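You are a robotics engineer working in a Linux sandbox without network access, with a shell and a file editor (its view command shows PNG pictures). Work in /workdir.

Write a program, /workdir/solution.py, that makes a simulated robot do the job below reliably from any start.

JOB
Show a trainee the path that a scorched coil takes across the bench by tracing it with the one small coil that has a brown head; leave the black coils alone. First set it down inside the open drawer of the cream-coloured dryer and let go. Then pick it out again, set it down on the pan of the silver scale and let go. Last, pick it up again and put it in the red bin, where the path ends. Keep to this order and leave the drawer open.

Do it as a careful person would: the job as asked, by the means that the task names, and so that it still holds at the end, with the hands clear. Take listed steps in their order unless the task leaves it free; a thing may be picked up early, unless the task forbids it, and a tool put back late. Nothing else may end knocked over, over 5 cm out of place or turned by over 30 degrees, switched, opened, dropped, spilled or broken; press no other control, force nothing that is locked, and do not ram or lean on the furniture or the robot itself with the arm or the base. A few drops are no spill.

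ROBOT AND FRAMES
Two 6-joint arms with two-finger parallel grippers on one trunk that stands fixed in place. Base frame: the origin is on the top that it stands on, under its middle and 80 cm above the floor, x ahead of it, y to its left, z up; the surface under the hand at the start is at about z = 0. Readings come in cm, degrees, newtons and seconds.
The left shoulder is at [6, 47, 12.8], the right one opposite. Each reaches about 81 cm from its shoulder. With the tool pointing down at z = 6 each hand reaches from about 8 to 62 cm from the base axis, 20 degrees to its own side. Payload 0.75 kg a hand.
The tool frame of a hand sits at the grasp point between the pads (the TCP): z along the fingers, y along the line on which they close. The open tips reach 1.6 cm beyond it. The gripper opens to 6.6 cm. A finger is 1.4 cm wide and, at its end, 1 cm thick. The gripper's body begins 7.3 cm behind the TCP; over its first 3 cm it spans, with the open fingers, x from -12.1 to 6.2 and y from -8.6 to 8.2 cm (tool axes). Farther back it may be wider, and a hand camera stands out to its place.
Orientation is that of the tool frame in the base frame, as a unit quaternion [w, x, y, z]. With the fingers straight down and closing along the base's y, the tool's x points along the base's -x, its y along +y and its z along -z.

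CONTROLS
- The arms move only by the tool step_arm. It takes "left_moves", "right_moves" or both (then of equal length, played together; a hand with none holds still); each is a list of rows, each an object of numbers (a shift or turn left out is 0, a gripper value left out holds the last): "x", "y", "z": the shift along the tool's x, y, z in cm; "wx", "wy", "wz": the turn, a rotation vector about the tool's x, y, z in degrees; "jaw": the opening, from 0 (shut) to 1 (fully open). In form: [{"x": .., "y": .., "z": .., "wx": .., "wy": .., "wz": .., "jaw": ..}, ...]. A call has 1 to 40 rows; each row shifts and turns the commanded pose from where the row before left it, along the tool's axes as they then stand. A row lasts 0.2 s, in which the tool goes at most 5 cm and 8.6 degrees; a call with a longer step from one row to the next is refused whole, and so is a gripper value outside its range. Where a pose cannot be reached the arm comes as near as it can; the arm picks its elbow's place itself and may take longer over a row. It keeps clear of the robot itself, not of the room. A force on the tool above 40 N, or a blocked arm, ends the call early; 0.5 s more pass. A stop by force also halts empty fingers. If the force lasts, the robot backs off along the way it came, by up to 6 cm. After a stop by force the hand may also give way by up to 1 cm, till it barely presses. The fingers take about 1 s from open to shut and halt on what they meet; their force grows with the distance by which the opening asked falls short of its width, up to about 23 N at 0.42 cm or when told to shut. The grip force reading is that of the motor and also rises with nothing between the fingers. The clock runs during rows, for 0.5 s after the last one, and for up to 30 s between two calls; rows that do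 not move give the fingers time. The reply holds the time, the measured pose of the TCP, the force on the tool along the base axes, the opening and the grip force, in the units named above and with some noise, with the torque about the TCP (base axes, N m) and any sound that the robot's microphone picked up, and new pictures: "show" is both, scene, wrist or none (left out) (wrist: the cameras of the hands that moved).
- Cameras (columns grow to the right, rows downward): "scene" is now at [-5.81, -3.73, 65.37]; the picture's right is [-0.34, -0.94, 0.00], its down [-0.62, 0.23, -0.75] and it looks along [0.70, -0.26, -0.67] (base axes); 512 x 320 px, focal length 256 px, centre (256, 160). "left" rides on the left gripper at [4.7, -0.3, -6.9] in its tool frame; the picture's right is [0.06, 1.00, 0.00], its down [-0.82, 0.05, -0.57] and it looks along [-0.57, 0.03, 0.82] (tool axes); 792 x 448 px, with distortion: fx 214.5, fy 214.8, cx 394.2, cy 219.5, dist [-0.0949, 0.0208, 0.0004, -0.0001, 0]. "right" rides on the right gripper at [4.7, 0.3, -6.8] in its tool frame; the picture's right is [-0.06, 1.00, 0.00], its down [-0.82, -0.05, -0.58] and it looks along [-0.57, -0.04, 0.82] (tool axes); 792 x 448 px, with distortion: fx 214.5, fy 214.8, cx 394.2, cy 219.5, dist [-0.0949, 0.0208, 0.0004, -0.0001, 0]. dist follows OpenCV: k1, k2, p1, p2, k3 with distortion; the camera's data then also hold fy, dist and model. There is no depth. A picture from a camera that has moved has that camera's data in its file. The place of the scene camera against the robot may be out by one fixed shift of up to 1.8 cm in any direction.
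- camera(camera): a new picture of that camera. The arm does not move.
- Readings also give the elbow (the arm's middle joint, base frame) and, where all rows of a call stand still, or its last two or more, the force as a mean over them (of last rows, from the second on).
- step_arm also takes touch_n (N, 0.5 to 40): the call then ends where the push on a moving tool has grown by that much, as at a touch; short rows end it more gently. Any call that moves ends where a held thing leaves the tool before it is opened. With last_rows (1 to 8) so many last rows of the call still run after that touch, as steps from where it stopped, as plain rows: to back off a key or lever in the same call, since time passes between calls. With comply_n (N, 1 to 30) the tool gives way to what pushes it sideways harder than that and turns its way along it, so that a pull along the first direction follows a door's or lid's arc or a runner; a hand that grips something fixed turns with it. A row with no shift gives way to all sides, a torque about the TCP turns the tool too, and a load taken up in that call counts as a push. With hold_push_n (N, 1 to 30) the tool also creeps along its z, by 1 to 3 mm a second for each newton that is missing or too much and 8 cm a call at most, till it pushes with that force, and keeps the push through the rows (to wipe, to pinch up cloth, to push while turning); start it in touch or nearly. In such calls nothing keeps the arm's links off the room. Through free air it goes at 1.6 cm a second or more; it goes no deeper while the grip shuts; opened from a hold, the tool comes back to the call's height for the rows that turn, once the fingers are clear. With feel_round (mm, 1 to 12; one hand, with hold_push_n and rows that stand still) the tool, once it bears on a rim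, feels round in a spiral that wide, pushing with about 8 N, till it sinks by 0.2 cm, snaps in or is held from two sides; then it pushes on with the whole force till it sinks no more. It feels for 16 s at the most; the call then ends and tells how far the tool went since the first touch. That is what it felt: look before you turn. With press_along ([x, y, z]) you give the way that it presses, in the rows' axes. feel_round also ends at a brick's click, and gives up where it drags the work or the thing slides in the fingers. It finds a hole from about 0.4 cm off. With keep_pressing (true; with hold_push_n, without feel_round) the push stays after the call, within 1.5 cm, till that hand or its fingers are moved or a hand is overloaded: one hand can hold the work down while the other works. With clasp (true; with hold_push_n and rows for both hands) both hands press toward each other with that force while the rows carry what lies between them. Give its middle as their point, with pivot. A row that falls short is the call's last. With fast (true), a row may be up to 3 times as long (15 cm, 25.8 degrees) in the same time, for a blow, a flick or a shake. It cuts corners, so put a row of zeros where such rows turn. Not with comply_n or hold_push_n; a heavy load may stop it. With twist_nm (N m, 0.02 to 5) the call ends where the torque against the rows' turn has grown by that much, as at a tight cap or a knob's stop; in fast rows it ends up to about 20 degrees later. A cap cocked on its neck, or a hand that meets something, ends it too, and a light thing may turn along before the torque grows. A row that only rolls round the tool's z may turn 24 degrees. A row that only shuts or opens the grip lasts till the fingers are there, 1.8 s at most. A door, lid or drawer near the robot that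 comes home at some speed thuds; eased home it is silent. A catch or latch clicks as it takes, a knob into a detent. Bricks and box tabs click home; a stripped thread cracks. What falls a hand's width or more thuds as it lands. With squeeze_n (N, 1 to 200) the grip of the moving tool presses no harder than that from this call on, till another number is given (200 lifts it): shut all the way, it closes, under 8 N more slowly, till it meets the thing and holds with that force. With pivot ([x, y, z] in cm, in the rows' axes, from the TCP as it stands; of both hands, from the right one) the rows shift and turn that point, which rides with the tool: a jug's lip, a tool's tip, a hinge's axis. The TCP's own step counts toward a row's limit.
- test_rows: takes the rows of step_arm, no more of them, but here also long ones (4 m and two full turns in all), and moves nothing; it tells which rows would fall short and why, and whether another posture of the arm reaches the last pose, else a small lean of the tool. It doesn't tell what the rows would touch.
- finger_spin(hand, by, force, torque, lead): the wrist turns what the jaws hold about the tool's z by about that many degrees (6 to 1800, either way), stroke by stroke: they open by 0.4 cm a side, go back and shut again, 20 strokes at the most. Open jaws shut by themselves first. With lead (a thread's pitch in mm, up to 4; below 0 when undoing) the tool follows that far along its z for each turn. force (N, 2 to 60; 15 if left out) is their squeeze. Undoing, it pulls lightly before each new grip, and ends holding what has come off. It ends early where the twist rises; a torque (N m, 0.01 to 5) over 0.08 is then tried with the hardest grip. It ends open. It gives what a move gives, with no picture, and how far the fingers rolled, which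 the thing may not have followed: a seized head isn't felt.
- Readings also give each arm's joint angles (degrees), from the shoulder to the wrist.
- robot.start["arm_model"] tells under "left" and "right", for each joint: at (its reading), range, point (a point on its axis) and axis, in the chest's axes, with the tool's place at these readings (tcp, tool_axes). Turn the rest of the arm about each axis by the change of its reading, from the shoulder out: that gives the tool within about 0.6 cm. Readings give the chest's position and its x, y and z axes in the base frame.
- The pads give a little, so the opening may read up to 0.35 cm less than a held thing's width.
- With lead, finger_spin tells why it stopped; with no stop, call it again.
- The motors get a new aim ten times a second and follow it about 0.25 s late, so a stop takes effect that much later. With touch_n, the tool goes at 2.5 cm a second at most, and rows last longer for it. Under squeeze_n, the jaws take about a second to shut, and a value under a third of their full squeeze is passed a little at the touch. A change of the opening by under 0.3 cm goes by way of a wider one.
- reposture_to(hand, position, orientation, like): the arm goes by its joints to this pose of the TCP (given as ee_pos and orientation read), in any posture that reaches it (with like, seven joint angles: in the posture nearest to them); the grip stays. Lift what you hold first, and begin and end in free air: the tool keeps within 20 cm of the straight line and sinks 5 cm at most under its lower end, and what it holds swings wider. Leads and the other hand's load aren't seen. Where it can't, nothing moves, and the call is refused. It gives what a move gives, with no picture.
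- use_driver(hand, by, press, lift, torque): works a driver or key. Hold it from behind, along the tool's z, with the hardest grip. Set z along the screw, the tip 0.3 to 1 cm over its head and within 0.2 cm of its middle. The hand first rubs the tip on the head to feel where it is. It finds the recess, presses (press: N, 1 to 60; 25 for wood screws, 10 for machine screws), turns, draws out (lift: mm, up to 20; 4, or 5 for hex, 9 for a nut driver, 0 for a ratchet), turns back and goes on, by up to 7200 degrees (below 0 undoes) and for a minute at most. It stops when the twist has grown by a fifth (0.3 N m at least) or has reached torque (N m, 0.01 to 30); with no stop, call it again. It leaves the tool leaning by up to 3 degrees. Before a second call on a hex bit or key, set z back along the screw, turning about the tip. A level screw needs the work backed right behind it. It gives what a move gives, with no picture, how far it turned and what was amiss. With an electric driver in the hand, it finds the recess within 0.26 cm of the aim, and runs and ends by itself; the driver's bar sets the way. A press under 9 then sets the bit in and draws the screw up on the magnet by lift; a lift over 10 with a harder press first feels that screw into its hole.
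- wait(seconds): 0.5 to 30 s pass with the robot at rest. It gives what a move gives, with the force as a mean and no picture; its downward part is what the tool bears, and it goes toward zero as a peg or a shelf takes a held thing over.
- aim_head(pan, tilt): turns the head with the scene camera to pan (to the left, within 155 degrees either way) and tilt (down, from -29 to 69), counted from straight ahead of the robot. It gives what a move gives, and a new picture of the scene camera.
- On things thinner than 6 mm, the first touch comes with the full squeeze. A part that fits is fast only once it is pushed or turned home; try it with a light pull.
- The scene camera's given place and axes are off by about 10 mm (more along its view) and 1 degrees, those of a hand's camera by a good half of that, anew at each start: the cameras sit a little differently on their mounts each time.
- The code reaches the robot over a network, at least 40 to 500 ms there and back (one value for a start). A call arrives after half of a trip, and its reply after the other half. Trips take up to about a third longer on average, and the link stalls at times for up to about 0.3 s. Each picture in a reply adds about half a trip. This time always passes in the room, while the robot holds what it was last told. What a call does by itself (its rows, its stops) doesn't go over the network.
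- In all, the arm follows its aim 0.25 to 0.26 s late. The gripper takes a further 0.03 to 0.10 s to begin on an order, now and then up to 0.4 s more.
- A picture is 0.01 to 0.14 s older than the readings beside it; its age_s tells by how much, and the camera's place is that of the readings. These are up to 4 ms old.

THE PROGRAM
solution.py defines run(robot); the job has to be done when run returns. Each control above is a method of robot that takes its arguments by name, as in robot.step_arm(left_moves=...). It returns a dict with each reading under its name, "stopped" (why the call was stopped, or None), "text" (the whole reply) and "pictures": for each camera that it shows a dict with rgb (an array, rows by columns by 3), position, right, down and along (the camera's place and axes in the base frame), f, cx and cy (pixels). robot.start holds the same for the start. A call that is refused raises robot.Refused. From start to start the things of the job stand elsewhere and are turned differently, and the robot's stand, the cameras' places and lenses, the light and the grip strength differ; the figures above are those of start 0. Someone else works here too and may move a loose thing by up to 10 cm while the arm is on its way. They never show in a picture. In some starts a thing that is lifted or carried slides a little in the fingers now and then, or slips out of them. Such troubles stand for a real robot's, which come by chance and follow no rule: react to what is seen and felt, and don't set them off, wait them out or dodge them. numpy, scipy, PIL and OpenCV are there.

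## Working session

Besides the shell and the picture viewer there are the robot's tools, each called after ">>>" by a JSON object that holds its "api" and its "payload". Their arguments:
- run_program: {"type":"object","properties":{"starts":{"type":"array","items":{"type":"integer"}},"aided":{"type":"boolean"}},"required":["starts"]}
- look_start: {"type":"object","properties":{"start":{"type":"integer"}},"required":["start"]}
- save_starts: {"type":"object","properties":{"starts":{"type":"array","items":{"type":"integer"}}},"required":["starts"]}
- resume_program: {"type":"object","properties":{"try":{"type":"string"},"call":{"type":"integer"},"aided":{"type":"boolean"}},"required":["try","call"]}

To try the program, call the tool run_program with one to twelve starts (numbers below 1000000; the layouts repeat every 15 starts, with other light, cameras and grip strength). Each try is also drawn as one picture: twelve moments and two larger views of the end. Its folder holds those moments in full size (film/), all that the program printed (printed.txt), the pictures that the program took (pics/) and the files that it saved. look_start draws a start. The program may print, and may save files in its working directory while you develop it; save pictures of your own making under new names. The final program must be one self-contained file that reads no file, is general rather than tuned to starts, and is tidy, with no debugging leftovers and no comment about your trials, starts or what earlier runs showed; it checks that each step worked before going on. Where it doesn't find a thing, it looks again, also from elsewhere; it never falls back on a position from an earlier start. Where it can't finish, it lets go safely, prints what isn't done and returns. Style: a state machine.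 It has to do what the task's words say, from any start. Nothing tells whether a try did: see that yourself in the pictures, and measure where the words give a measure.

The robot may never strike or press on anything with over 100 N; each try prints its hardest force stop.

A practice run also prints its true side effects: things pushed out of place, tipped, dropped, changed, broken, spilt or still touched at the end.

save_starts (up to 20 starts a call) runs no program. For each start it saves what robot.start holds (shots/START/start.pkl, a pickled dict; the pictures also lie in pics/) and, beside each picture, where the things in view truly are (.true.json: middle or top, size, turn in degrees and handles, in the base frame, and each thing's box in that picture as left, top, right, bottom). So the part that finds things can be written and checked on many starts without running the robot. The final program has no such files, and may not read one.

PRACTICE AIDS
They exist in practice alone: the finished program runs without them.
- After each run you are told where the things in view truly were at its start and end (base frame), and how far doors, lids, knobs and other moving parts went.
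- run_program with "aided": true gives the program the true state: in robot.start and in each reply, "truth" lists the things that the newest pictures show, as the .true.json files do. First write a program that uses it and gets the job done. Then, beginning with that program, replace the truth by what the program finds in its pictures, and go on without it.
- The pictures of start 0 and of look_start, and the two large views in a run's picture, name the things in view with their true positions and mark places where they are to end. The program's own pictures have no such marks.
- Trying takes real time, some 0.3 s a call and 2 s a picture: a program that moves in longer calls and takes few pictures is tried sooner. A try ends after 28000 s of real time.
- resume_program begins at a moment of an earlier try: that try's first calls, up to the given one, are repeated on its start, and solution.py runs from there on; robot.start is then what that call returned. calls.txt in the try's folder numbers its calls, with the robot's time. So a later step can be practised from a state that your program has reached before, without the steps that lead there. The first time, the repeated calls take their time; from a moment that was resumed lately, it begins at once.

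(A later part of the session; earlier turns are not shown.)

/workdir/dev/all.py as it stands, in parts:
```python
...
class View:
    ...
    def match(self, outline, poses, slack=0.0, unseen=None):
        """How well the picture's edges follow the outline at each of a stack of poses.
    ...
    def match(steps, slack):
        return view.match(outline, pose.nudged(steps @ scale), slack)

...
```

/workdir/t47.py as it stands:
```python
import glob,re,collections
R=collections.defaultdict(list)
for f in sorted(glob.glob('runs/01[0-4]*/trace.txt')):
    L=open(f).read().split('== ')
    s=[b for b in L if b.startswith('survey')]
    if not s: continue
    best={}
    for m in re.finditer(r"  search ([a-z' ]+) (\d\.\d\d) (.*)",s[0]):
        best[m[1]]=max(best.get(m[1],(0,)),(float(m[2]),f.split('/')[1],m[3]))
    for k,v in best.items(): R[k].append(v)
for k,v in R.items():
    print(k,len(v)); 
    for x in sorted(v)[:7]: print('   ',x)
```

>>> {"api": "resume_program", "payload": {"try": "014_start132", "call": 106, "aided": true}}

```text
start 132: the program crashed; ended at 308 s after 0 calls; force stops 0; side effects: none; picture: runs/015_start132/film.png
truly, at the start (base frame, cm): coil part middle [9.4, -31.5, 3.4], turned -117.0 degrees; dryer drawer tray top [35.0, -49.0, 3.0], turned -90.0 degrees; parts scale pan top [27.1, -25.5, 1.8], turned -90.0 degrees; reject bin middle [15.1, 4.6, 2.5], turned 160.0 degrees; coil part middle [38.4, 48.8, 14.2], turned -92.0 degrees; coil part middle [47.2, 48.6, 14.2], turned -91.0 degrees; coil part middle [47.1, 42.6, 14.2], turned -91.0 degrees; coil part middle [47.3, 54.7, 14.2], turned -91.0 degrees; coil part middle [29.5, 42.9, 14.2], turned -91.0 degrees; coil part middle [38.2, 36.6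, 14.2], turned -91.0 degrees; coil part middle [29.7, 55.1, 14.2], turned -91.0 degrees; coil part middle [38.6, 61.0, 14.2], turned -91.0 degrees; dryer heat switch middle [48.0, -49.0, 15.6], turned to 0.0 degrees (shut 0.0, open 90.0); dryer power switch middle [48.0, -40.5, 15.6], turned to 0.0 degrees (shut 0.0, open 90.0); rework tray middle [45.0, 48.5, 6.0], turned -91.0 degrees; coil part middle [29.8, 61.2, 14.2], turned -90.0 degrees
truly, at the end (base frame, cm): coil part middle [35.9, -44.3, 3.7], turned 62.0 degrees; dryer drawer tray top [35.1, -49.0, 3.0], turned -90.0 degrees; parts scale pan top [27.1, -25.5, 1.8], turned -90.0 degrees; reject bin middle [15.1, 4.6, 2.5], turned 160.0 degrees; coil part middle [38.4, 48.8, 14.2], turned -92.0 degrees; coil part middle [47.2, 48.6, 14.2], turned -91.0 degrees; dryer heat switch middle [48.0, -49.0, 15.6], turned to 0.0 degrees (shut 0.0, open 90.0); coil part middle [47.1, 42.6, 14.2], turned -91.0 degrees; coil part middle [47.3, 54.7, 14.2], turned -91.0 degrees; coil part middle [29.5, 42.9, 14.2], turned -91.0 degrees; coil part middle [38.2, 36.6, 14.2], turned -91.0 degrees; dryer start button middle [48.0, -57.5, 14.6], slid to -0.0 (shut 0.0, open 0.4); coil part middle [29.7, 55.1, 14.2], turned -91.0 degrees; dryer power switch middle [48.0, -40.5, 15.6], turned to 0.0 degrees (shut 0.0, open 90.0); coil part middle [38.6, 61.0, 14.2], turned -91.0 degrees; coil part middle [47.0, 36.5, 14.2], turned -91.0 degrees
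truly, parts that move: dryer heat switch turns from 0 (shut) to 90 (open) degrees: 0 at the start, 0 to 0 on the way, 0 at the end; dryer power switch turns from 0 (shut) to 90 (open) degrees: 0 at the start, 0 to 0 on the way, 0 at the end; parts scale tare button slides from 0 (shut) to 2 (open) mm: -0 at the start, -0 to -0 on the way, -0 at the end; press ram slides from 0 (shut) to 31 (open) mm: -0 at the start, -0 to -0 on the way, -0 at the end; dryer drawer slides from 0 (shut) to 160 (open) mm: 160 at the start, 159.1 to 160 on the way, 159.3 at the end; dryer start button slides from 0 (shut) to 4 (open) mm: -0 at the start, -0 to -0 on the way, -0 at the end
Traceback (most recent call last):
  File "solution.py", line 1453, in run
    t0 = _time.time(); job = Job(robot); heads = []
                             ~~~^^^^^^^
  File "solution.py", line 1050, in __init__
    self.camera = HandCamera(self.arm)
                  ~~~~~~~~~~^^^^^^^^^^
  File "solution.py", line 867, in __init__
    self.mount = arm.reading.inverse() @ View(arm.reply["pictures"][arm.side]).camera
                                              ~~~~~~~~~~~~~~~~~~~~~^^^^^^^^^^
KeyError: 'right'
```

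>>> {"api": "run_program", "payload": {"starts": [135,136,137,138,139,140,141,142,143,144,147,148]}}

```text
start 135: the program ran to its end; ended at 317 s after 149 calls; force stops 0; side effects: none; picture: runs/016_start135/film.png
truly, at the start (base frame, cm): coil part middle [29.2, -22.0, 3.4], turned 73.0 degrees; dryer drawer tray top [35.0, -49.0, 3.0], turned -90.0 degrees; parts scale pan top [60.6, -25.5, 1.8], turned -90.0 degrees; reject bin middle [46.9, 0.5, 2.5], turned -138.0 degrees; coil part middle [38.4, 48.8, 14.2], turned -92.0 degrees; coil part middle [47.2, 48.6, 14.2], turned -91.0 degrees; coil part middle [47.1, 42.6, 14.2], turned -91.0 degrees; coil part middle [47.3, 54.7, 14.2], turned -91.0 degrees; coil part middle [29.5, 42.9, 14.2], turned -91.0 degrees; coil part middle [38.2, 36.6, 14.2], turned -91.0 degrees; coil part middle [29.7, 55.1, 14.2], turned -91.0 degrees; coil part middle [38.6, 61.0, 14.2], turned -91.0 degrees; rework tray middle [45.0, 48.5, 6.0], turned -91.0 degrees; coil part middle [47.0, 36.5, 14.2], turned -91.0 degrees; coil part middle [47.4, 60.9, 14.2], turned -91.0 degrees; coil part middle [29.8, 61.2, 14.2], turned -90.0 degrees
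truly, at the end (base frame, cm): coil part middle [46.9, 0.9, 3.8], turned 147.0 degrees; dryer drawer tray top [35.2, -49.0, 3.0], turned -90.0 degrees; parts scale pan top [60.6, -25.5, 1.8], turned -90.0 degrees; reject bin middle [46.9, 0.5, 2.5], turned -138.0 degrees; coil part middle [38.4, 48.8, 14.2], turned -92.0 degrees; coil part middle [47.2, 48.6, 14.2], turned -91.0 degrees; coil part middle [47.1, 42.6, 14.2], turned -91.0 degrees; coil part middle [47.3, 54.7, 14.2], turned -91.0 degrees; coil part middle [29.5, 42.9, 14.2], turned -91.0 degrees; coil part middle [38.2, 36.6, 14.2], turned -91.0 degrees; coil part middle [29.7, 55.1, 14.2], turned -91.0 degrees; coil part middle [38.6, 61.0, 14.2], turned -91.0 degrees; rework tray middle [45.0, 48.5, 6.0], turned -91.0 degrees; coil part middle [47.0, 36.5, 14.2], turned -91.0 degrees; coil part middle [47.4, 60.9, 14.2], turned -91.0 degrees; coil part middle [29.8, 61.2, 14.2], turned -90.0 degrees
truly, parts that move: dryer drawer slides from 0 (shut) to 160 (open) mm: 160 at the start, 157.9 to 160 on the way, 158 at the end; dryer heat switch turns from 0 (shut) to 90 (open) degrees: 0 at the start, 0 to 0 on the way, 0 at the end; dryer power switch turns from 0 (shut) to 90 (open) degrees: 0 at the start, 0 to 0 on the way, 0 at the end; parts scale tare button slides from 0 (shut) to 2 (open) mm: -0 at the start, -0 to -0 on the way, -0 at the end
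The coil is in its place at the dryer's drawer
The coil is in its place at the scale
The coil is in its place at the red bin
The path is traced
clea surv find chec appr gras carr set_ find chec appr gras carr set_ find chec appr gras carr set_ find chec fini | 316.6 s, real 705

start 136: the program ran to its end; ended at 308 s after 134 calls; force stops 0; side effects: none; picture: runs/016_start136/film.png
truly, at the start (base frame, cm): coil part middle [1.7, -31.0, 3.4], turned 66.0 degrees; dryer drawer tray top [35.0, -49.0, 3.0], turned -90.0 degrees; parts scale pan top [33.5, -25.5, 1.8], turned -90.0 degrees; reject bin middle [22.7, -7.5, 2.5], turned 58.0 degrees; coil part middle [38.4, 48.8, 14.2], turned -92.0 degrees; coil part middle [47.2, 48.6, 14.2], turned -91.0 degrees; coil part middle [47.1, 42.6, 14.2], turned -91.0 degrees; coil part middle [47.3, 54.7, 14.2], turned -91.0 degrees; coil part middle [29.5, 42.9, 14.2], turned -91.0 degrees; coil part middle [38.2, 36.6, 14.2], turned -91.0 degrees; coil part middle [29.7, 55.1, 14.2], turned -91.0 degrees; coil part middle [47.0, 36.5, 14.2], turned -91.0 degrees; rework tray middle [45.0, 48.5, 6.0], turned -91.0 degrees; coil part middle [38.6, 61.0, 14.2], turned -91.0 degrees; coil part middle [29.8, 61.2, 14.2], turned -90.0 degrees; coil part middle [38.4, 74.0, 14.2], turned -90.0 degrees
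truly, at the end (base frame, cm): coil part middle [22.9, -7.2, 3.8], turned -31.0 degrees; dryer drawer tray top [35.1, -49.0, 3.0], turned -90.0 degrees; parts scale pan top [33.5, -25.5, 1.8], turned -90.0 degrees; reject bin middle [22.7, -7.5, 2.5], turned 58.0 degrees; coil part middle [38.4, 48.8, 14.2], turned -92.0 degrees; coil part middle [47.2, 48.6, 14.2], turned -91.0 degrees; coil part middle [47.1, 42.6, 14.2], turned -91.0 degrees; coil part middle [47.3, 54.7, 14.2], turned -91.0 degrees; coil part middle [29.5, 42.9, 14.2], turned -91.0 degrees; coil part middle [38.2, 36.6, 14.2], turned -91.0 degrees; coil part middle [29.7, 55.1, 14.2], turned -91.0 degrees; rework tray middle [45.0, 48.5, 6.0], turned -91.0 degrees; coil part middle [38.6, 61.0, 14.2], turned -91.0 degrees; coil part middle [47.0, 36.5, 14.2], turned -91.0 degrees; coil part middle [29.8, 61.2, 14.2], turned -90.0 degrees; dryer heat switch middle [48.0, -49.0, 15.6], turned to 0.0 degrees (shut 0.0, open 90.0)
truly, parts that move: parts scale tare button slides from 0 (shut) to 2 (open) mm: -0 at the start, -0 to -0 on the way, -0 at the end; dryer drawer slides from 0 (shut) to 160 (open) mm: 160 at the start, 158.7 to 160 on the way, 158.9 at the end; dryer heat switch turns from 0 (shut) to 90 (open) degrees: 0 at the start, 0 to 0 on the way, 0 at the end; press lever turns from 0 (shut) to 65 (open) degrees: -0 at the start, -0 to -0 on the way, -0 at the end
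The coil is in its place at the dryer's drawer
The coil is in its place at the scale
The coil is in its place at the red bin
The path is traced
clea surv find chec appr gras carr set_ find chec appr gras carr set_ find chec appr gras carr set_ find chec fini | 307.7 s, real 691

start 137: the program ran to its end; ended at 327 s after 135 calls; force stops 0; side effects: none; picture: runs/016_start137/film.png
truly, at the start (base frame, cm): coil part middle [0.8, -31.4, 3.4], turned 79.0 degrees; dryer drawer tray top [35.0, -49.0, 3.0], turned -90.0 degrees; parts scale pan top [38.6, -25.5, 1.8], turned -90.0 degrees; reject bin middle [13.8, -12.3, 2.5], turned -120.0 degrees; coil part middle [38.4, 48.8, 14.2], turned -92.0 degrees; coil part middle [47.2, 48.6, 14.2], turned -91.0 degrees; dryer power switch middle [48.0, -40.5, 15.6], turned to 0.0 degrees (shut 0.0, open 90.0); coil part middle [47.1, 42.5, 14.2], turned -91.0 degrees; dryer heat switch middle [48.0, -49.0, 15.6], turned to 0.0 degrees (shut 0.0, open 90.0); coil part middle [47.3, 54.7, 14.2], turned -91.0 degrees; coil part middle [29.5, 42.9, 14.2], turned -91.0 degrees; coil part middle [38.2, 36.6, 14.2], turned -91.0 degrees; coil part middle [29.7, 55.0, 14.2], turned -91.0 degrees; coil part middle [38.7, 61.0, 14.2], turned -91.0 degrees; coil part middle [47.0, 36.5, 14.2], turned -91.0 degrees; coil part middle [47.4, 60.9, 14.2], turned -91.0 degrees
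truly, at the end (base frame, cm): coil part middle [13.6, -11.9, 3.8], turned -14.0 degrees; dryer drawer tray top [35.1, -49.0, 3.0], turned -90.0 degrees; parts scale pan top [38.6, -25.5, 1.8], turned -90.0 degrees; reject bin middle [13.8, -12.3, 2.5], turned -120.0 degrees; coil part middle [38.4, 48.8, 14.2], turned -92.0 degrees; coil part middle [47.2, 48.6, 14.2], turned -91.0 degrees; coil part middle [47.1, 42.5, 14.2], turned -91.0 degrees; coil part middle [47.3, 54.7, 14.2], turned -91.0 degrees; coil part middle [29.5, 42.9, 14.2], turned -91.0 degrees; coil part middle [38.2, 36.6, 14.2], turned -91.0 degrees; coil part middle [29.7, 55.0, 14.2], turned -91.0 degrees; coil part middle [38.7, 61.0, 14.2], turned -91.0 degrees; coil part middle [47.0, 36.5, 14.2], turned -91.0 degrees; coil part middle [47.4, 60.9, 14.2], turned -91.0 degrees; coil part middle [29.8, 61.2, 14.2], turned -90.0 degrees; rework tray middle [45.0, 48.5, 6.0], turned -91.0 degrees
truly, parts that move: dryer power switch turns from 0 (shut) to 90 (open) degrees: 0 at the start, 0 to 0 on the way, 0 at the end; dryer heat switch turns from 0 (shut) to 90 (open) degrees: 0 at the start, 0 to 0 on the way, 0 at the end; dryer drawer slides from 0 (shut) to 160 (open) mm: 160 at the start, 158.3 to 160 on the way, 159 at the end; dryer start button slides from 0 (shut) to 4 (open) mm: -0 at the start, -0 to -0 on the way, -0 at the end; parts scale tare button slides from 0 (shut) to 2 (open) mm: -0 at the start, -0 to -0 on the way, -0 at the end
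The coil is in its place at the dryer's drawer
The coil is in its place at the scale
The coil is in its place at the red bin
The path is traced
clea surv find chec appr gras carr set_ find chec appr gras carr set_ find chec appr gras carr set_ find chec fini | 327.1 s, real 699

start 138: the program ran to its end; ended at 335 s after 154 calls; force stops 0; side effects: none; picture: runs/016_start138/film.png
truly, at the start (base frame, cm): coil part middle [36.3, -18.9, 3.4], turned 80.0 degrees; dryer drawer tray top [35.0, -49.0, 3.0], turned -90.0 degrees; parts scale pan top [57.7, -25.5, 1.8], turned -90.0 degrees; reject bin middle [49.0, 5.6, 2.5], turned 151.0 degrees; coil part middle [29.5, 42.9, 14.2], turned -91.0 degrees; coil part middle [29.7, 55.0, 14.2], turned -91.0 degrees; coil part middle [38.4, 48.8, 14.2], turned -92.0 degrees; coil part middle [29.8, 61.2, 14.2], turned -90.0 degrees; coil part middle [38.2, 36.6, 14.2], turned -91.0 degrees; dryer power switch middle [48.0, -40.5, 15.6], turned to 0.0 degrees (shut 0.0, open 90.0); coil part middle [38.7, 61.0, 14.2], turned -91.0 degrees; coil part middle [47.2, 48.6, 14.2], turned -91.0 degrees; dryer heat switch middle [48.0, -49.0, 15.6], turned to 0.0 degrees (shut 0.0, open 90.0); coil part middle [47.1, 42.5, 14.2], turned -91.0 degrees; coil part middle [47.3, 54.7, 14.2], turned -91.0 degrees; coil part middle [47.0, 36.5, 14.2], turned -91.0 degrees
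truly, at the end (base frame, cm): coil part middle [48.7, 4.2, 3.8], turned 151.0 degrees; dryer drawer tray top [35.0, -49.0, 3.0], turned -90.0 degrees; parts scale pan top [57.7, -25.5, 1.8], turned -90.0 degrees; reject bin middle [49.0, 5.6, 2.5], turned 151.0 degrees; coil part middle [29.5, 42.9, 14.2], turned -91.0 degrees; coil part middle [29.7, 55.0, 14.2], turned -91.0 degrees; coil part middle [38.4, 48.8, 14.2], turned -92.0 degrees; coil part middle [29.8, 61.2, 14.2], turned -90.0 degrees; coil part middle [38.2, 36.6, 14.2], turned -91.0 degrees; coil part middle [38.7, 61.0, 14.2], turned -91.0 degrees; coil part middle [47.2, 48.6, 14.2], turned -91.0 degrees; coil part middle [47.1, 42.5, 14.2], turned -91.0 degrees; coil part middle [47.3, 54.7, 14.2], turned -91.0 degrees; dryer heat switch middle [48.0, -49.0, 15.6], turned to 0.0 degrees (shut 0.0, open 90.0); dryer power switch middle [48.0, -40.5, 15.6], turned to 0.0 degrees (shut 0.0, open 90.0); coil part middle [47.0, 36.5, 14.2], turned -91.0 degrees
truly, parts that move: dryer power switch turns from 0 (shut) to 90 (open) degrees: 0 at the start, 0 to 0 on the way, 0 at the end; dryer heat switch turns from 0 (shut) to 90 (open) degrees: 0 at the start, 0 to 0 on the way, 0 at the end; parts scale tare button slides from 0 (shut) to 2 (open) mm: -0 at the start, -0 to -0 on the way, -0 at the end; dryer drawer slides from 0 (shut) to 160 (open) mm: 160 at the start, 159.6 to 160 on the way, 159.6 at the end; dryer start button slides from 0 (shut) to 4 (open) mm: -0 at the start, -0 to -0 on the way, -0 at the end; press lever turns from 0 (shut) to 65 (open) degrees: -0 at the start, -0 to -0 on the way, -0 at the end; press ram slides from 0 (shut) to 31 (open) mm: -0 at the start, -0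 to -0 on the way, -0 at the end
The coil is in its place at the dryer's drawer
The coil is in its place at the scale
The coil is in its place at the red bin
The path is traced
clea surv find chec appr gras carr set_ find chec appr gras carr set_ find chec appr gras carr set_ find chec fini | 334.6 s, real 704

start 139: the program ran to its end; ended at 363 s after 142 calls; force stops 0; side effects: none; picture: runs/016_start139/film.png
truly, at the start (base frame, cm): coil part middle [8.0, -16.7, 3.4], turned 132.0 degrees; dryer drawer tray top [35.0, -34.0, 3.0], turned -90.0 degrees; parts scale pan top [33.1, -10.5, 1.8], turned -90.0 degrees; reject bin middle [8.4, 17.1, 2.5], turned -22.0 degrees; coil part middle [38.2, 51.6, 14.2], turned -91.0 degrees; coil part middle [47.0, 51.5, 14.2], turned -91.0 degrees; coil part middle [47.1, 57.6, 14.2], turned -91.0 degrees; coil part middle [29.5, 57.9, 14.2], turned -91.0 degrees; coil part middle [38.4, 63.8, 14.2], turned -92.0 degrees; press ram middle [28.5, 33.1, 16.8], slid to -0.0 (shut 0.0, open 3.1); coil part middle [47.2, 63.6, 14.2], turned -91.0 degrees; press lever middle [29.8, 29.0, 27.8], turned to -0.0 degrees (shut 0.0, open 65.0); rework tray middle [45.0, 63.5, 6.0], turned -91.0 degrees; coil part middle [47.3, 69.7, 14.2], turned -91.0 degrees; coil part middle [29.7, 70.1, 14.2], turned -91.0 degrees; coil part middle [38.6, 76.0, 14.2], turned -91.0 degrees
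truly, at the end (base frame, cm): coil part middle [8.4, 17.3, 3.8], turned -156.0 degrees; dryer drawer tray top [35.1, -34.0, 3.0], turned -90.0 degrees; parts scale pan top [33.1, -10.5, 1.8], turned -90.0 degrees; reject bin middle [8.4, 17.1, 2.5], turned -22.0 degrees; coil part middle [38.2, 51.6, 14.2], turned -91.0 degrees; coil part middle [47.0, 51.5, 14.2], turned -91.0 degrees; coil part middle [47.1, 57.6, 14.2], turned -91.0 degrees; coil part middle [29.5, 57.9, 14.2], turned -91.0 degrees; coil part middle [38.4, 63.8, 14.2], turned -92.0 degrees; press ram middle [28.5, 33.1, 16.8], slid to -0.0 (shut 0.0, open 3.1); coil part middle [47.2, 63.6, 14.2], turned -91.0 degrees; press lever middle [29.8, 29.0, 27.8], turned to -0.0 degrees (shut 0.0, open 65.0); rework tray middle [45.0, 63.5, 6.0], turned -91.0 degrees; coil part middle [47.3, 69.7, 14.2], turned -91.0 degrees; coil part middle [29.7, 70.1, 14.2], turned -91.0 degrees; dryer start button middle [48.0, -42.5, 14.6], slid to -0.0 (shut 0.0, open 0.4)
truly, parts that move: press ram slides from 0 (shut) to 31 (open) mm: -0 at the start, -0 to -0 on the way, -0 at the end; press lever turns from 0 (shut) to 65 (open) degrees: -0 at the start, -0 to -0 on the way, -0 at the end; dryer start button slides from 0 (shut) to 4 (open) mm: -0 at the start, -0 to -0 on the way, -0 at the end; parts scale tare button slides from 0 (shut) to 2 (open) mm: -0 at the start, -0 to -0 on the way, -0 at the end; dryer drawer slides from 0 (shut) to 160 (open) mm: 160 at the start, 158.6 to 160 on the way, 158.9 at the end; dryer heat switch turns from 0 (shut) to 90 (open) degrees: 0 at the start, 0 to 0 on the way, 0 at the end; dryer power switch turns from 0 (shut) to 90 (open) degrees: 0 at the start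, 0 to 0 on the way, 0 at the end
The coil is in its place at the dryer's drawer
The coil is in its place at the scale
The coil is in its place at the red bin
The path is traced
clea surv find chec appr gras carr set_ find chec appr gras carr set_ find chec appr gras carr set_ find chec fini | 362.4 s, real 725

start 140: the program ran to its end; ended at 333 s after 142 calls; force stops 0; side effects: none; picture: runs/016_start140/film.png
truly, at the start (base frame, cm): coil part middle [21.5, -35.3, 3.4], turned 46.0 degrees; dryer drawer tray top [35.0, -54.0, 3.0], turned -90.0 degrees; parts scale pan top [41.8, -20.7, 1.8], turned -90.0 degrees; reject bin middle [19.7, -0.9, 2.5], turned -83.0 degrees; coil part middle [38.4, 43.8, 14.2], turned -92.0 degrees; coil part middle [47.3, 49.7, 14.2], turned -91.0 degrees; coil part middle [38.7, 56.0, 14.2], turned -91.0 degrees; coil part middle [47.2, 43.6, 14.2], turned -91.0 degrees; coil part middle [29.7, 50.0, 14.2], turned -91.0 degrees; coil part middle [47.4, 55.9, 14.2], turned -91.0 degrees; coil part middle [47.1, 37.5, 14.2], turned -91.0 degrees; coil part middle [29.8, 56.2, 14.2], turned -90.0 degrees; coil part middle [29.5, 37.9, 14.2], turned -91.0 degrees; tenth test probe middle [38.4, 69.0, 28.0], slid to -0.0 (shut 0.0, open 0.6); coil part middle [38.2, 31.6, 14.2], turned -91.0 degrees; rework tray middle [45.0, 43.5, 6.0], turned -91.0 degrees
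truly, at the end (base frame, cm): coil part middle [20.2, -0.6, 3.8], turned 173.0 degrees; dryer drawer tray top [35.0, -54.0, 3.0], turned -90.0 degrees; parts scale pan top [41.8, -20.7, 1.8], turned -90.0 degrees; reject bin middle [19.7, -0.9, 2.5], turned -83.0 degrees; coil part middle [38.4, 43.8, 14.2], turned -92.0 degrees; coil part middle [47.3, 49.7, 14.2], turned -91.0 degrees; coil part middle [38.7, 56.0, 14.2], turned -91.0 degrees; coil part middle [47.2, 43.6, 14.2], turned -91.0 degrees; coil part middle [29.7, 50.0, 14.2], turned -91.0 degrees; coil part middle [47.4, 55.9, 14.2], turned -91.0 degrees; coil part middle [47.1, 37.5, 14.2], turned -91.0 degrees; coil part middle [29.8, 56.2, 14.2], turned -90.0 degrees; coil part middle [29.5, 37.9, 14.2], turned -91.0 degrees; tenth test probe middle [38.4, 69.0, 28.0], slid to -0.0 (shut 0.0, open 0.6); coil part middle [38.2, 31.6, 14.2], turned -91.0 degrees; rework tray middle [45.0, 43.5, 6.0], turned -91.0 degrees
truly, parts that move: tenth test probe slides from 0 (shut) to 6 (open) mm: -0 at the start, -0 to -0 on the way, -0 at the end; parts scale tare button slides from 0 (shut) to 2 (open) mm: -0 at the start, -0 to -0 on the way, -0 at the end; dryer drawer slides from 0 (shut) to 160 (open) mm: 160 at the start, 159.5 to 160 on the way, 159.5 at the end; dryer heat switch turns from 0 (shut) to 90 (open) degrees: 0 at the start, 0 to 0 on the way, 0 at the end; dryer power switch turns from 0 (shut) to 90 (open) degrees: 0 at the start, 0 to 0 on the way, 0 at the end; dryer start button slides from 0 (shut) to 4 (open) mm: -0 at the start, -0 to -0 on the way, -0 at the end; press lever turns from 0 (shut) to 65 (open) degrees: -0 at the start, -0 to -0 on the way, -0 at the end; press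 ram slides from 0 (shut) to 31 (open) mm: -0 at the start, -0 to -0 on the way, -0 at the end
The coil is in its place at the dryer's drawer
The coil is in its place at the scale
The coil is in its place at the red bin
The path is traced
clea surv find chec appr gras carr set_ find chec appr gras carr set_ find chec appr gras carr set_ find chec fini | 333.4 s, real 712

start 141: the program ran to its end; ended at 319 s after 143 calls; force stops 0; side effects: none; picture: runs/016_start141/film.png
truly, at the start (base frame, cm): coil part middle [19.1, -32.4, 3.4], turned -7.0 degrees; dryer drawer tray top [35.0, -49.0, 3.0], turned -90.0 degrees; parts scale pan top [56.7, -25.5, 1.8], turned -90.0 degrees; reject bin middle [53.8, -5.8, 2.5], turned -154.0 degrees; coil part middle [38.4, 48.8, 14.2], turned -92.0 degrees; coil part middle [47.2, 48.6, 14.2], turned -91.0 degrees; coil part middle [47.1, 42.5, 14.2], turned -91.0 degrees; coil part middle [47.3, 54.7, 14.2], turned -91.0 degrees; coil part middle [38.2, 36.6, 14.2], turned -91.0 degrees; coil part middle [29.5, 42.9, 14.2], turned -91.0 degrees; dryer heat switch middle [48.0, -49.0, 15.6], turned to 0.0 degrees (shut 0.0, open 90.0); coil part middle [29.7, 55.0, 14.2], turned -91.0 degrees; dryer power switch middle [48.0, -40.5, 15.6], turned to 0.0 degrees (shut 0.0, open 90.0); coil part middle [38.7, 61.0, 14.2], turned -91.0 degrees; coil part middle [47.0, 36.5, 14.2], turned -91.0 degrees; coil part middle [47.4, 60.9, 14.2], turned -91.0 degrees
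truly, at the end (base frame, cm): coil part middle [54.1, -5.9, 3.8], turned -49.0 degrees; dryer drawer tray top [35.0, -49.0, 3.0], turned -90.0 degrees; parts scale pan top [56.7, -25.5, 1.8], turned -90.0 degrees; reject bin middle [53.8, -5.8, 2.5], turned -154.0 degrees; coil part middle [38.4, 48.8, 14.2], turned -92.0 degrees; coil part middle [47.2, 48.6, 14.2], turned -91.0 degrees; coil part middle [47.1, 42.5, 14.2], turned -91.0 degrees; coil part middle [47.3, 54.7, 14.2], turned -91.0 degrees; coil part middle [38.2, 36.6, 14.2], turned -91.0 degrees; coil part middle [29.5, 42.9, 14.2], turned -91.0 degrees; coil part middle [29.7, 55.0, 14.2], turned -91.0 degrees; coil part middle [38.7, 61.0, 14.2], turned -91.0 degrees; coil part middle [47.0, 36.5, 14.2], turned -91.0 degrees; coil part middle [47.4, 60.9, 14.2], turned -91.0 degrees; coil part middle [29.8, 61.2, 14.2], turned -90.0 degrees; rework tray middle [45.0, 48.5, 6.0], turned -91.0 degrees
truly, parts that move: dryer heat switch turns from 0 (shut) to 90 (open) degrees: 0 at the start, 0 to 0 on the way, 0 at the end; dryer power switch turns from 0 (shut) to 90 (open) degrees: 0 at the start, 0 to 0 on the way, 0 at the end; dryer drawer slides from 0 (shut) to 160 (open) mm: 160 at the start, 159.9 to 160 on the way, 159.9 at the end; dryer start button slides from 0 (shut) to 4 (open) mm: -0 at the start, -0 to -0 on the way, -0 at the end; parts scale tare button slides from 0 (shut) to 2 (open) mm: -0 at the start, -0 to -0 on the way, -0 at the end
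The coil is in its place at the dryer's drawer
The coil is in its place at the scale
The coil is in its place at the red bin
The path is traced
clea surv find chec appr gras carr set_ find chec appr gras carr set_ find chec appr gras carr set_ find chec fini | 319.4 s, real 726

start 142: the program ran to its end; ended at 296 s after 131 calls; force stops 0; side effects: none; picture: runs/016_start142/film.png
truly, at the start (base frame, cm): coil part middle [7.4, -22.2, 3.4], turned 150.0 degrees; dryer drawer tray top [35.0, -49.0, 3.0], turned -90.0 degrees; parts scale pan top [41.8, -17.7, 1.8], turned -90.0 degrees; reject bin middle [36.5, 1.5, 2.5], turned -44.0 degrees; coil part middle [38.4, 48.8, 14.2], turned -92.0 degrees; coil part middle [47.2, 48.6, 14.2], turned -91.0 degrees; coil part middle [47.1, 42.5, 14.2], turned -91.0 degrees; coil part middle [47.3, 54.7, 14.2], turned -91.0 degrees; coil part middle [38.2, 36.6, 14.2], turned -91.0 degrees; coil part middle [29.5, 42.9, 14.2], turned -91.0 degrees; coil part middle [29.7, 55.0, 14.2], turned -91.0 degrees; coil part middle [38.7, 61.0, 14.2], turned -91.0 degrees; coil part middle [47.0, 36.5, 14.2], turned -91.0 degrees; coil part middle [47.4, 60.9, 14.2], turned -91.0 degrees; dryer power switch middle [48.0, -40.5, 15.6], turned to 0.0 degrees (shut 0.0, open 90.0); coil part middle [29.8, 61.2, 14.2], turned -90.0 degrees
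truly, at the end (base frame, cm): coil part middle [36.8, 2.0, 3.8], turned -179.0 degrees; dryer drawer tray top [35.0, -49.0, 3.0], turned -90.0 degrees; parts scale pan top [41.8, -17.7, 1.8], turned -90.0 degrees; reject bin middle [36.5, 1.5, 2.5], turned -44.0 degrees; coil part middle [38.4, 48.8, 14.2], turned -92.0 degrees; coil part middle [47.2, 48.6, 14.2], turned -91.0 degrees; coil part middle [47.1, 42.5, 14.2], turned -91.0 degrees; coil part middle [47.3, 54.7, 14.2], turned -91.0 degrees; coil part middle [38.2, 36.6, 14.2], turned -91.0 degrees; coil part middle [29.5, 42.9, 14.2], turned -91.0 degrees; coil part middle [29.7, 55.0, 14.2], turned -91.0 degrees; coil part middle [38.7, 61.0, 14.2], turned -91.0 degrees; coil part middle [47.0, 36.5, 14.2], turned -91.0 degrees; coil part middle [47.4, 60.9, 14.2], turned -91.0 degrees; coil part middle [29.8, 61.2, 14.2], turned -90.0 degrees; rework tray middle [45.0, 48.5, 6.0], turned -91.0 degrees
truly, parts that move: dryer power switch turns from 0 (shut) to 90 (open) degrees: 0 at the start, 0 to 0 on the way, 0 at the end; dryer drawer slides from 0 (shut) to 160 (open) mm: 160 at the start, 159.6 to 160 on the way, 159.6 at the end; dryer heat switch turns from 0 (shut) to 90 (open) degrees: 0 at the start, 0 to 0 on the way, 0 at the end; dryer start button slides from 0 (shut) to 4 (open) mm: -0 at the start, -0 to -0 on the way, -0 at the end; parts scale tare button slides from 0 (shut) to 2 (open) mm: -0 at the start, -0 to -0 on the way, -0 at the end; press lever turns from 0 (shut) to 65 (open) degrees: -0 at the start, -0 to -0 on the way, -0 at the end; press ram slides from 0 (shut) to 31 (open) mm: -0 at the start, -0 to -0 on the way, -0 at the end
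The coil is in its place at the dryer's drawer
The coil is in its place at the scale
The coil is in its place at the red bin
The path is traced
clea surv find chec appr gras carr set_ find chec appr gras carr set_ find chec appr gras carr set_ find chec fini | 296.2 s, real 680

start 143: the program ran to its end; ended at 340 s after 141 calls; force stops 0; side effects: none; picture: runs/016_start143/film.png
truly, at the start (base frame, cm): coil part middle [10.2, -22.1, 3.4], turned 83.0 degrees; dryer drawer tray top [35.0, -49.0, 3.0], turned -90.0 degrees; parts scale pan top [38.7, -25.5, 1.8], turned -90.0 degrees; reject bin middle [21.6, 4.2, 2.5], turned 169.0 degrees; coil part middle [38.4, 48.8, 14.2], turned -92.0 degrees; coil part middle [47.2, 48.6, 14.2], turned -91.0 degrees; coil part middle [47.1, 42.5, 14.2], turned -91.0 degrees; coil part middle [47.3, 54.7, 14.2], turned -91.0 degrees; coil part middle [29.5, 42.9, 14.2], turned -91.0 degrees; coil part middle [38.2, 36.6, 14.2], turned -91.0 degrees; coil part middle [29.7, 55.0, 14.2], turned -91.0 degrees; coil part middle [47.0, 36.5, 14.2], turned -91.0 degrees; coil part middle [38.7, 61.0, 14.2], turned -91.0 degrees; rework tray middle [45.0, 48.5, 6.0], turned -91.0 degrees; coil part middle [29.8, 61.2, 14.2], turned -90.0 degrees; dryer power switch middle [48.0, -40.5, 15.6], turned to 0.0 degrees (shut 0.0, open 90.0)
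truly, at the end (base frame, cm): coil part middle [22.0, 4.5, 3.8], turned -162.0 degrees; dryer drawer tray top [35.2, -49.0, 3.0], turned -90.0 degrees; parts scale pan top [38.7, -25.5, 1.8], turned -90.0 degrees; reject bin middle [21.6, 4.2, 2.5], turned 169.0 degrees; coil part middle [38.4, 48.8, 14.2], turned -92.0 degrees; coil part middle [47.2, 48.6, 14.2], turned -91.0 degrees; coil part middle [47.1, 42.5, 14.2], turned -91.0 degrees; coil part middle [47.3, 54.7, 14.2], turned -91.0 degrees; coil part middle [29.5, 42.9, 14.2], turned -91.0 degrees; coil part middle [38.2, 36.6, 14.2], turned -91.0 degrees; coil part middle [29.7, 55.0, 14.2], turned -91.0 degrees; coil part middle [47.0, 36.5, 14.2], turned -91.0 degrees; coil part middle [38.7, 61.0, 14.2], turned -91.0 degrees; rework tray middle [45.0, 48.5, 6.0], turned -91.0 degrees; coil part middle [47.4, 60.9, 14.2], turned -91.0 degrees; coil part middle [29.8, 61.2, 14.2], turned -90.0 degrees
truly, parts that move: dryer power switch turns from 0 (shut) to 90 (open) degrees: 0 at the start, 0 to 0 on the way, 0 at the end; dryer heat switch turns from 0 (shut) to 90 (open) degrees: 0 at the start, 0 to 0 on the way, 0 at the end; dryer drawer slides from 0 (shut) to 160 (open) mm: 160 at the start, 158 to 160 on the way, 158.2 at the end; dryer start button slides from 0 (shut) to 4 (open) mm: -0 at the start, -0 to -0 on the way, -0 at the end; parts scale tare button slides from 0 (shut) to 2 (open) mm: -0 at the start, -0 to -0 on the way, -0 at the end; press ram slides from 0 (shut) to 31 (open) mm: -0 at the start, -0 to -0 on the way, -0 at the end
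The coil is in its place at the dryer's drawer
The coil is in its place at the scale
The coil is in its place at the red bin
The path is traced
clea surv find chec appr gras carr set_ find chec appr gras carr set_ find chec appr gras carr set_ find chec fini | 339.7 s, real 708

start 144: the program ran to its end; ended at 353 s after 157 calls; force stops 0; side effects: none; picture: runs/016_start144/film.png
truly, at the start (base frame, cm): coil part middle [32.3, -26.1, 3.4], turned -121.0 degrees; dryer drawer tray top [35.0, -49.0, 3.0], turned -90.0 degrees; parts scale pan top [59.5, -25.5, 1.8], turned -90.0 degrees; reject bin middle [56.8, 3.7, 2.5], turned -172.0 degrees; coil part middle [38.4, 48.8, 14.2], turned -92.0 degrees; coil part middle [47.2, 48.6, 14.2], turned -91.0 degrees; coil part middle [47.1, 42.5, 14.2], turned -91.0 degrees; coil part middle [47.3, 54.7, 14.2], turned -91.0 degrees; coil part middle [38.2, 36.6, 14.2], turned -91.0 degrees; coil part middle [29.5, 42.9, 14.2], turned -91.0 degrees; coil part middle [29.7, 55.0, 14.2], turned -91.0 degrees; coil part middle [47.0, 36.5, 14.2], turned -91.0 degrees; coil part middle [38.7, 61.0, 14.2], turned -91.0 degrees; rework tray middle [45.0, 48.5, 6.0], turned -91.0 degrees; coil part middle [29.8, 61.2, 14.2], turned -90.0 degrees; dryer power switch middle [48.0, -40.5, 15.6], turned to 0.0 degrees (shut 0.0, open 90.0)
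truly, at the end (base frame, cm): coil part middle [57.3, 4.5, 3.8], turned -52.0 degrees; dryer drawer tray top [35.1, -49.0, 3.0], turned -90.0 degrees; parts scale pan top [59.5, -25.5, 1.8], turned -90.0 degrees; reject bin middle [56.8, 3.7, 2.5], turned -172.0 degrees; coil part middle [38.4, 48.8, 14.2], turned -92.0 degrees; coil part middle [47.2, 48.6, 14.2], turned -91.0 degrees; coil part middle [47.1, 42.5, 14.2], turned -91.0 degrees; coil part middle [47.3, 54.7, 14.2], turned -91.0 degrees; coil part middle [38.2, 36.6, 14.2], turned -91.0 degrees; coil part middle [29.5, 42.9, 14.2], turned -91.0 degrees; coil part middle [29.7, 55.0, 14.2], turned -91.0 degrees; coil part middle [47.0, 36.5, 14.2], turned -91.0 degrees; coil part middle [38.7, 61.0, 14.2], turned -91.0 degrees; coil part middle [47.4, 60.9, 14.2], turned -91.0 degrees; rework tray middle [45.0, 48.5, 6.0], turned -91.0 degrees; coil part middle [29.8, 61.2, 14.2], turned -90.0 degrees
truly, parts that move: dryer power switch turns from 0 (shut) to 90 (open) degrees: 0 at the start, 0 to 0 on the way, 0 at the end; dryer heat switch turns from 0 (shut) to 90 (open) degrees: 0 at the start, 0 to 0 on the way, 0 at the end; parts scale tare button slides from 0 (shut) to 2 (open) mm: -0 at the start, -0 to -0 on the way, -0 at the end; dryer drawer slides from 0 (shut) to 160 (open) mm: 160 at the start, 159 to 160 on the way, 159 at the end; dryer start button slides from 0 (shut) to 4 (open) mm: -0 at the start, -0 to -0 on the way, -0 at the end
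The coil is in its place at the dryer's drawer
The coil is in its place at the scale
The coil is in its place at the red bin
The path is traced
clea surv find chec appr gras carr set_ find chec appr gras carr set_ find chec appr gras carr set_ find chec fini | 352.9 s, real 754

start 147: the program ran to its end; ended at 384 s after 167 calls; force stops 0; side effects: none; picture: runs/016_start147/film.png
truly, at the start (base frame, cm): coil part middle [9.4, -31.5, 3.4], turned -117.0 degrees; dryer drawer tray top [35.0, -49.0, 3.0], turned -90.0 degrees; parts scale pan top [27.1, -25.5, 1.8], turned -90.0 degrees; reject bin middle [15.1, 4.6, 2.5], turned 160.0 degrees; coil part middle [38.4, 48.8, 14.2], turned -92.0 degrees; coil part middle [47.2, 48.6, 14.2], turned -91.0 degrees; coil part middle [47.1, 42.5, 14.2], turned -91.0 degrees; coil part middle [47.3, 54.7, 14.2], turned -91.0 degrees; coil part middle [29.5, 42.9, 14.2], turned -91.0 degrees; coil part middle [38.2, 36.6, 14.2], turned -91.0 degrees; coil part middle [29.7, 55.0, 14.2], turned -91.0 degrees; coil part middle [38.7, 61.0, 14.2], turned -91.0 degrees; coil part middle [47.0, 36.5, 14.2], turned -91.0 degrees; rework tray middle [45.0, 48.5, 6.0], turned -91.0 degrees; coil part middle [29.8, 61.2, 14.2], turned -90.0 degrees; dryer drawer middle [30.5, -49.0, 4.9], slid to 16.0 (shut 0.0, open 16.0)
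truly, at the end (base frame, cm): coil part middle [15.1, 4.7, 3.8], turned 10.0 degrees; dryer drawer tray top [35.0, -49.0, 3.0], turned -90.0 degrees; parts scale pan top [27.1, -25.5, 1.8], turned -90.0 degrees; reject bin middle [15.1, 4.6, 2.5], turned 160.0 degrees; coil part middle [38.4, 48.8, 14.2], turned -92.0 degrees; coil part middle [47.2, 48.6, 14.2], turned -91.0 degrees; coil part middle [47.1, 42.5, 14.2], turned -91.0 degrees; coil part middle [47.3, 54.7, 14.2], turned -91.0 degrees; coil part middle [29.5, 42.9, 14.2], turned -91.0 degrees; coil part middle [38.2, 36.6, 14.2], turned -91.0 degrees; coil part middle [29.7, 55.0, 14.2], turned -91.0 degrees; coil part middle [38.7, 61.0, 14.2], turned -91.0 degrees; coil part middle [47.0, 36.5, 14.2], turned -91.0 degrees; coil part middle [47.4, 60.9, 14.2], turned -91.0 degrees; rework tray middle [45.0, 48.5, 6.0], turned -91.0 degrees; coil part middle [29.8, 61.2, 14.2], turned -90.0 degrees
truly, parts that move: dryer drawer slides from 0 (shut) to 160 (open) mm: 160 at the start, 159.4 to 160 on the way, 159.7 at the end; tenth test probe slides from 0 (shut) to 6 (open) mm: -0 at the start, -0 to -0 on the way, -0 at the end; parts scale tare button slides from 0 (shut) to 2 (open) mm: -0 at the start, -0 to -0 on the way, -0 at the end; dryer heat switch turns from 0 (shut) to 90 (open) degrees: 0 at the start, 0 to 0 on the way, 0 at the end; dryer start button slides from 0 (shut) to 4 (open) mm: -0 at the start, -0 to -0 on the way, -0 at the end; dryer power switch turns from 0 (shut) to 90 (open) degrees: 0 at the start, 0 to 0 on the way, 0 at the end; press ram slides from 0 (shut) to 31 (open) mm: -0 at the start, -0 to -0 on the way, -0 at the end
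The coil is in its place at the dryer's drawer
The coil is in its place at the scale
The coil is in its place at the red bin
The path is traced
clea surv find chec appr gras carr set_ find chec appr gras carr set_ find chec appr gras carr set_ find chec fini | 383.6 s, real 761

start 148: the program ran to its end; ended at 350 s after 135 calls; force stops 0; side effects: none; picture: runs/016_start148/film.png
truly, at the start (base frame, cm): coil part middle [11.2, -30.0, 3.4], turned 166.0 degrees; dryer drawer tray top [35.0, -49.0, 3.0], turned -90.0 degrees; parts scale pan top [31.7, -25.5, 1.8], turned -90.0 degrees; reject bin middle [23.9, -6.6, 2.5], turned 3.0 degrees; coil part middle [38.4, 48.8, 14.2], turned -92.0 degrees; coil part middle [47.2, 48.6, 14.2], turned -91.0 degrees; coil part middle [47.1, 42.5, 14.2], turned -91.0 degrees; coil part middle [47.3, 54.7, 14.2], turned -91.0 degrees; coil part middle [38.2, 36.6, 14.2], turned -91.0 degrees; coil part middle [29.5, 42.9, 14.2], turned -91.0 degrees; coil part middle [29.7, 55.0, 14.2], turned -91.0 degrees; coil part middle [47.0, 36.5, 14.2], turned -91.0 degrees; rework tray middle [45.0, 48.5, 6.0], turned -91.0 degrees; coil part middle [38.7, 61.0, 14.2], turned -91.0 degrees; coil part middle [47.4, 60.9, 14.2], turned -91.0 degrees; coil part middle [29.8, 61.2, 14.2], turned -90.0 degrees
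truly, at the end (base frame, cm): coil part middle [24.4, -6.5, 3.8], turned 122.0 degrees; dryer drawer tray top [35.0, -49.0, 3.0], turned -90.0 degrees; parts scale pan top [31.7, -25.5, 1.8], turned -90.0 degrees; reject bin middle [23.9, -6.6, 2.5], turned 3.0 degrees; coil part middle [38.4, 48.8, 14.2], turned -92.0 degrees; coil part middle [47.2, 48.6, 14.2], turned -91.0 degrees; coil part middle [47.1, 42.5, 14.2], turned -91.0 degrees; coil part middle [47.3, 54.7, 14.2], turned -91.0 degrees; coil part middle [29.5, 42.9, 14.2], turned -91.0 degrees; coil part middle [38.2, 36.6, 14.2], turned -91.0 degrees; coil part middle [29.7, 55.0, 14.2], turned -91.0 degrees; coil part middle [47.0, 36.5, 14.2], turned -91.0 degrees; rework tray middle [45.0, 48.5, 6.0], turned -91.0 degrees; coil part middle [38.7, 61.0, 14.2], turned -91.0 degrees; coil part middle [47.4, 60.9, 14.2], turned -91.0 degrees; coil part middle [29.8, 61.2, 14.2], turned -90.0 degrees
truly, parts that move: parts scale tare button slides from 0 (shut) to 2 (open) mm: -0 at the start, -0 to -0 on the way, -0 at the end; dryer drawer slides from 0 (shut) to 160 (open) mm: 160 at the start, 159.9 to 160 on the way, 159.9 at the end; dryer heat switch turns from 0 (shut) to 90 (open) degrees: 0 at the start, 0 to 0 on the way, 0 at the end; dryer power switch turns from 0 (shut) to 90 (open) degrees: 0 at the start, 0 to 0 on the way, 0 at the end; dryer start button slides from 0 (shut) to 4 (open) mm: -0 at the start, -0 to -0 on the way, -0 at the end
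The coil is in its place at the dryer's drawer
The coil is in its place at the scale
The coil is in its place at the red bin
The path is traced
clea surv find chec appr gras carr set_ find chec appr gras carr set_ find chec appr gras carr set_ find chec fini | 349.6 s, real 710
```

View /workdir/runs/016_start147/film.png

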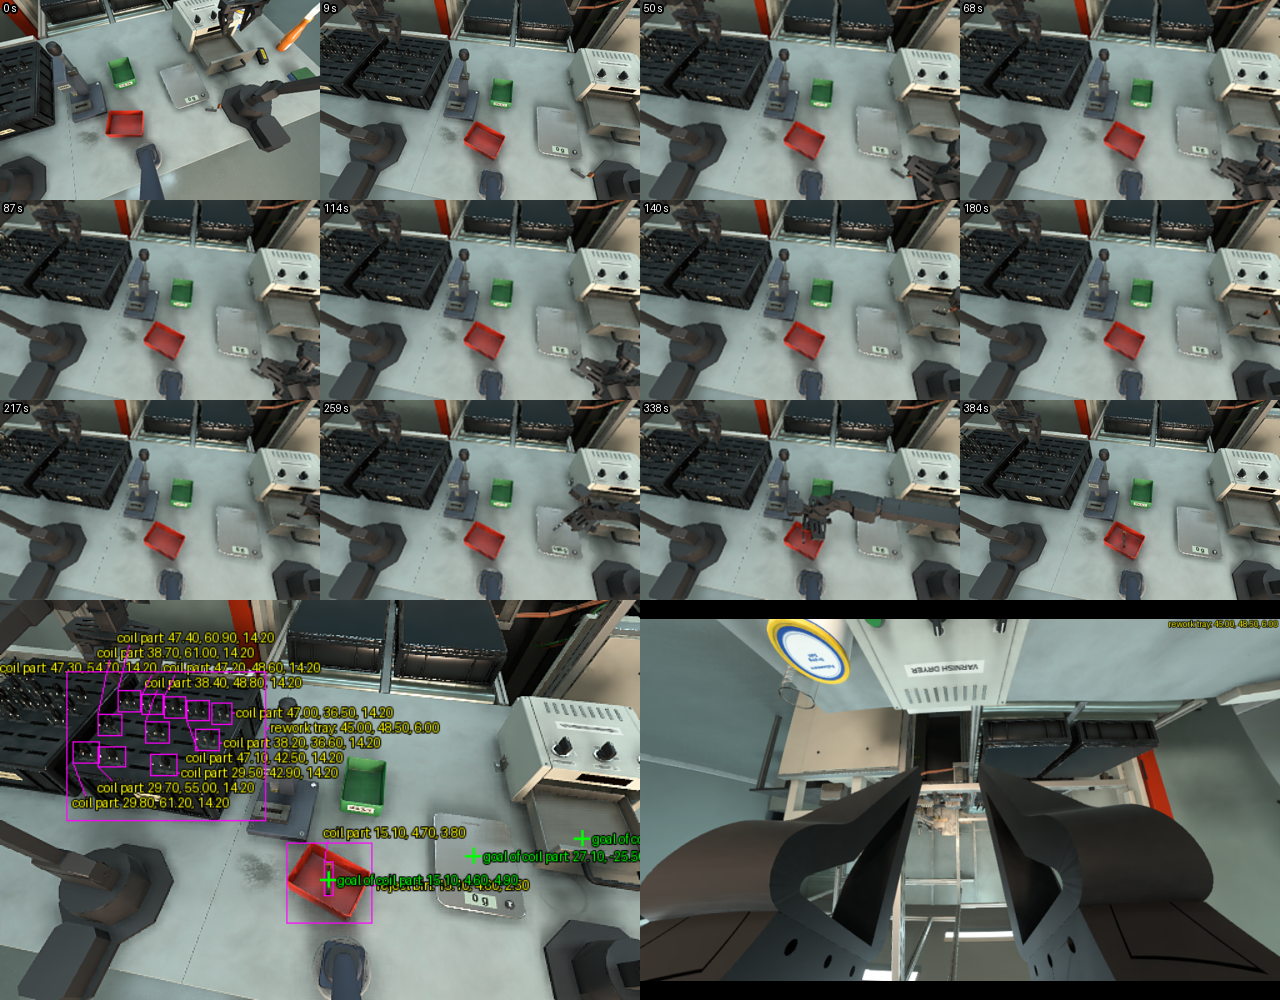

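```bash
cd /workdir && cat > t48.py <<'E'
import glob,re,sys
C=[];L=[];H=[];S=[]
for f in sorted(glob.glob(f'runs/{sys.argv[1]}*/trace.txt')):
    run=f.split('/')[1][-3:];state='';first=True
    for l in open(f):
        if l.startswith('=='): state=l.split()[1]+l.split()[3]
        m=re.match(r'  search_coil #(\d+) (\d\.\d\d)',l)
        if m: C.append((float(m[2]),run,state,int(m[1])))
        m=re.match(r'  locate #(\d+) (.*) (\d\.\d\d) sup (-?\d\.\d\d)',l)
        if m: L.append((float(m[4]),run,state,m[2],int(m[1])))
        m=re.match(r'  held #(\d+) (\d\.\d\d)',l)
        if m: H.append((float(m[2]),run,state,int(m[1])))
print('first sight',sorted(c for c in C if c[2]=='find_coil0')[:6])
print('after release',sorted(c for c in C if c[2].startswith('find_coil') and c[3])[:6])
print('approach',sorted(c for c in C if c[2].startswith('appr'))[:6])
print('grasp',sorted(c for c in C if c[2].startswith('gras'))[:6])
print('locate',sorted(L)[:10]);print('held',sorted(H)[:6])
E
python t48.py 016; sed -i 's/01\[0-4\]/01[6-9]/' t47.py; python t47.py | grep -A3 "^scale\|^dryer\|^press"
```

```text
first sight [(0.47, '140', 'find_coil0', 0), (0.47, '147', 'find_coil0', 0), (0.48, '135', 'find_coil0', 0), (0.49, '143', 'find_coil0', 0), (0.5, '144', 'find_coil0', 0), (0.52, '139', 'find_coil0', 0)]
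after release [(0.48, '141', 'find_coil2', 29), (0.52, '140', 'find_coil1', 19), (0.52, '144', 'find_coil1', 19), (0.52, '144', 'find_coil2', 29), (0.53, '141', 'find_coil1', 19), (0.54, '137', 'find_coil2', 29)]
approach [(0.47, '140', 'approach0', 1), (0.48, '144', 'approach0', 1), (0.49, '144', 'approach0', 2), (0.51, '140', 'approach0', 3), (0.51, '143', 'approach0', 2), (0.52, '140', 'approach0', 2)]
grasp [(0.51, '139', 'grasp2', 24), (0.53, '140', 'grasp0', 4), (0.54, '144', 'grasp0', 4), (0.55, '135', 'grasp0', 4), (0.55, '137', 'grasp2', 24), (0.55, '143', 'grasp0', 4)]
locate [(0.42, '143', 'set_down1', 'scale', 18), (0.44, '142', 'set_down0', "dryer's drawer", 8), (0.46, '140', 'set_down1', 'scale', 18), (0.46, '148', 'set_down0', "dryer's drawer", 8), (0.47, '142', 'set_down1', 'scale', 18), (0.48, '138', 'set_down1', 'scale', 18), (0.48, '148', 'set_down1', 'scale', 18), (0.49, '135', 'set_down1', 'scale', 18), (0.5, '139', 'set_down1', 'scale', 18), (0.5, '140', 'check1', 'scale', 20)]
held [(0.25, '139', 'carry0', 5), (0.26, '135', 'carry0', 5), (0.28, '136', 'carry0', 5), (0.28, '137', 'carry0', 5), (0.29, '140', 'set_down0', 7), (0.3, '141', 'carry0', 5)]
dryer's drawer 12
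    (0.59, '016_start135', '[ 34.6 -50.6   2. ] yaw -0 tilt 1')
    (0.59, '016_start138', '[ 34.9 -49.   -1.6] yaw 0 tilt 1')
    (0.6, '016_start143', '[ 34.6 -50.6   0.9] yaw 1 tilt 1')
--
scale 12
    (0.47, '016_start135', '[ 60.8 -27.7   1.6] yaw -1 tilt 1')
    (0.47, '016_start138', '[ 56.7 -25.3  -0.5] yaw 1 tilt 1')
    (0.5, '016_start136', '[ 32.7 -24.3  -0.4] yaw -1 tilt 0')
--
press 12
    (0.52, '016_start143', '[27.4 17.1 -0.1] yaw 0 tilt 1')
    (0.53, '016_start135', '[29.  17.1  1.3] yaw -1 tilt 1')
    (0.55, '016_start136', '[29.  18.5 -0.4] yaw 0 tilt 0')
```

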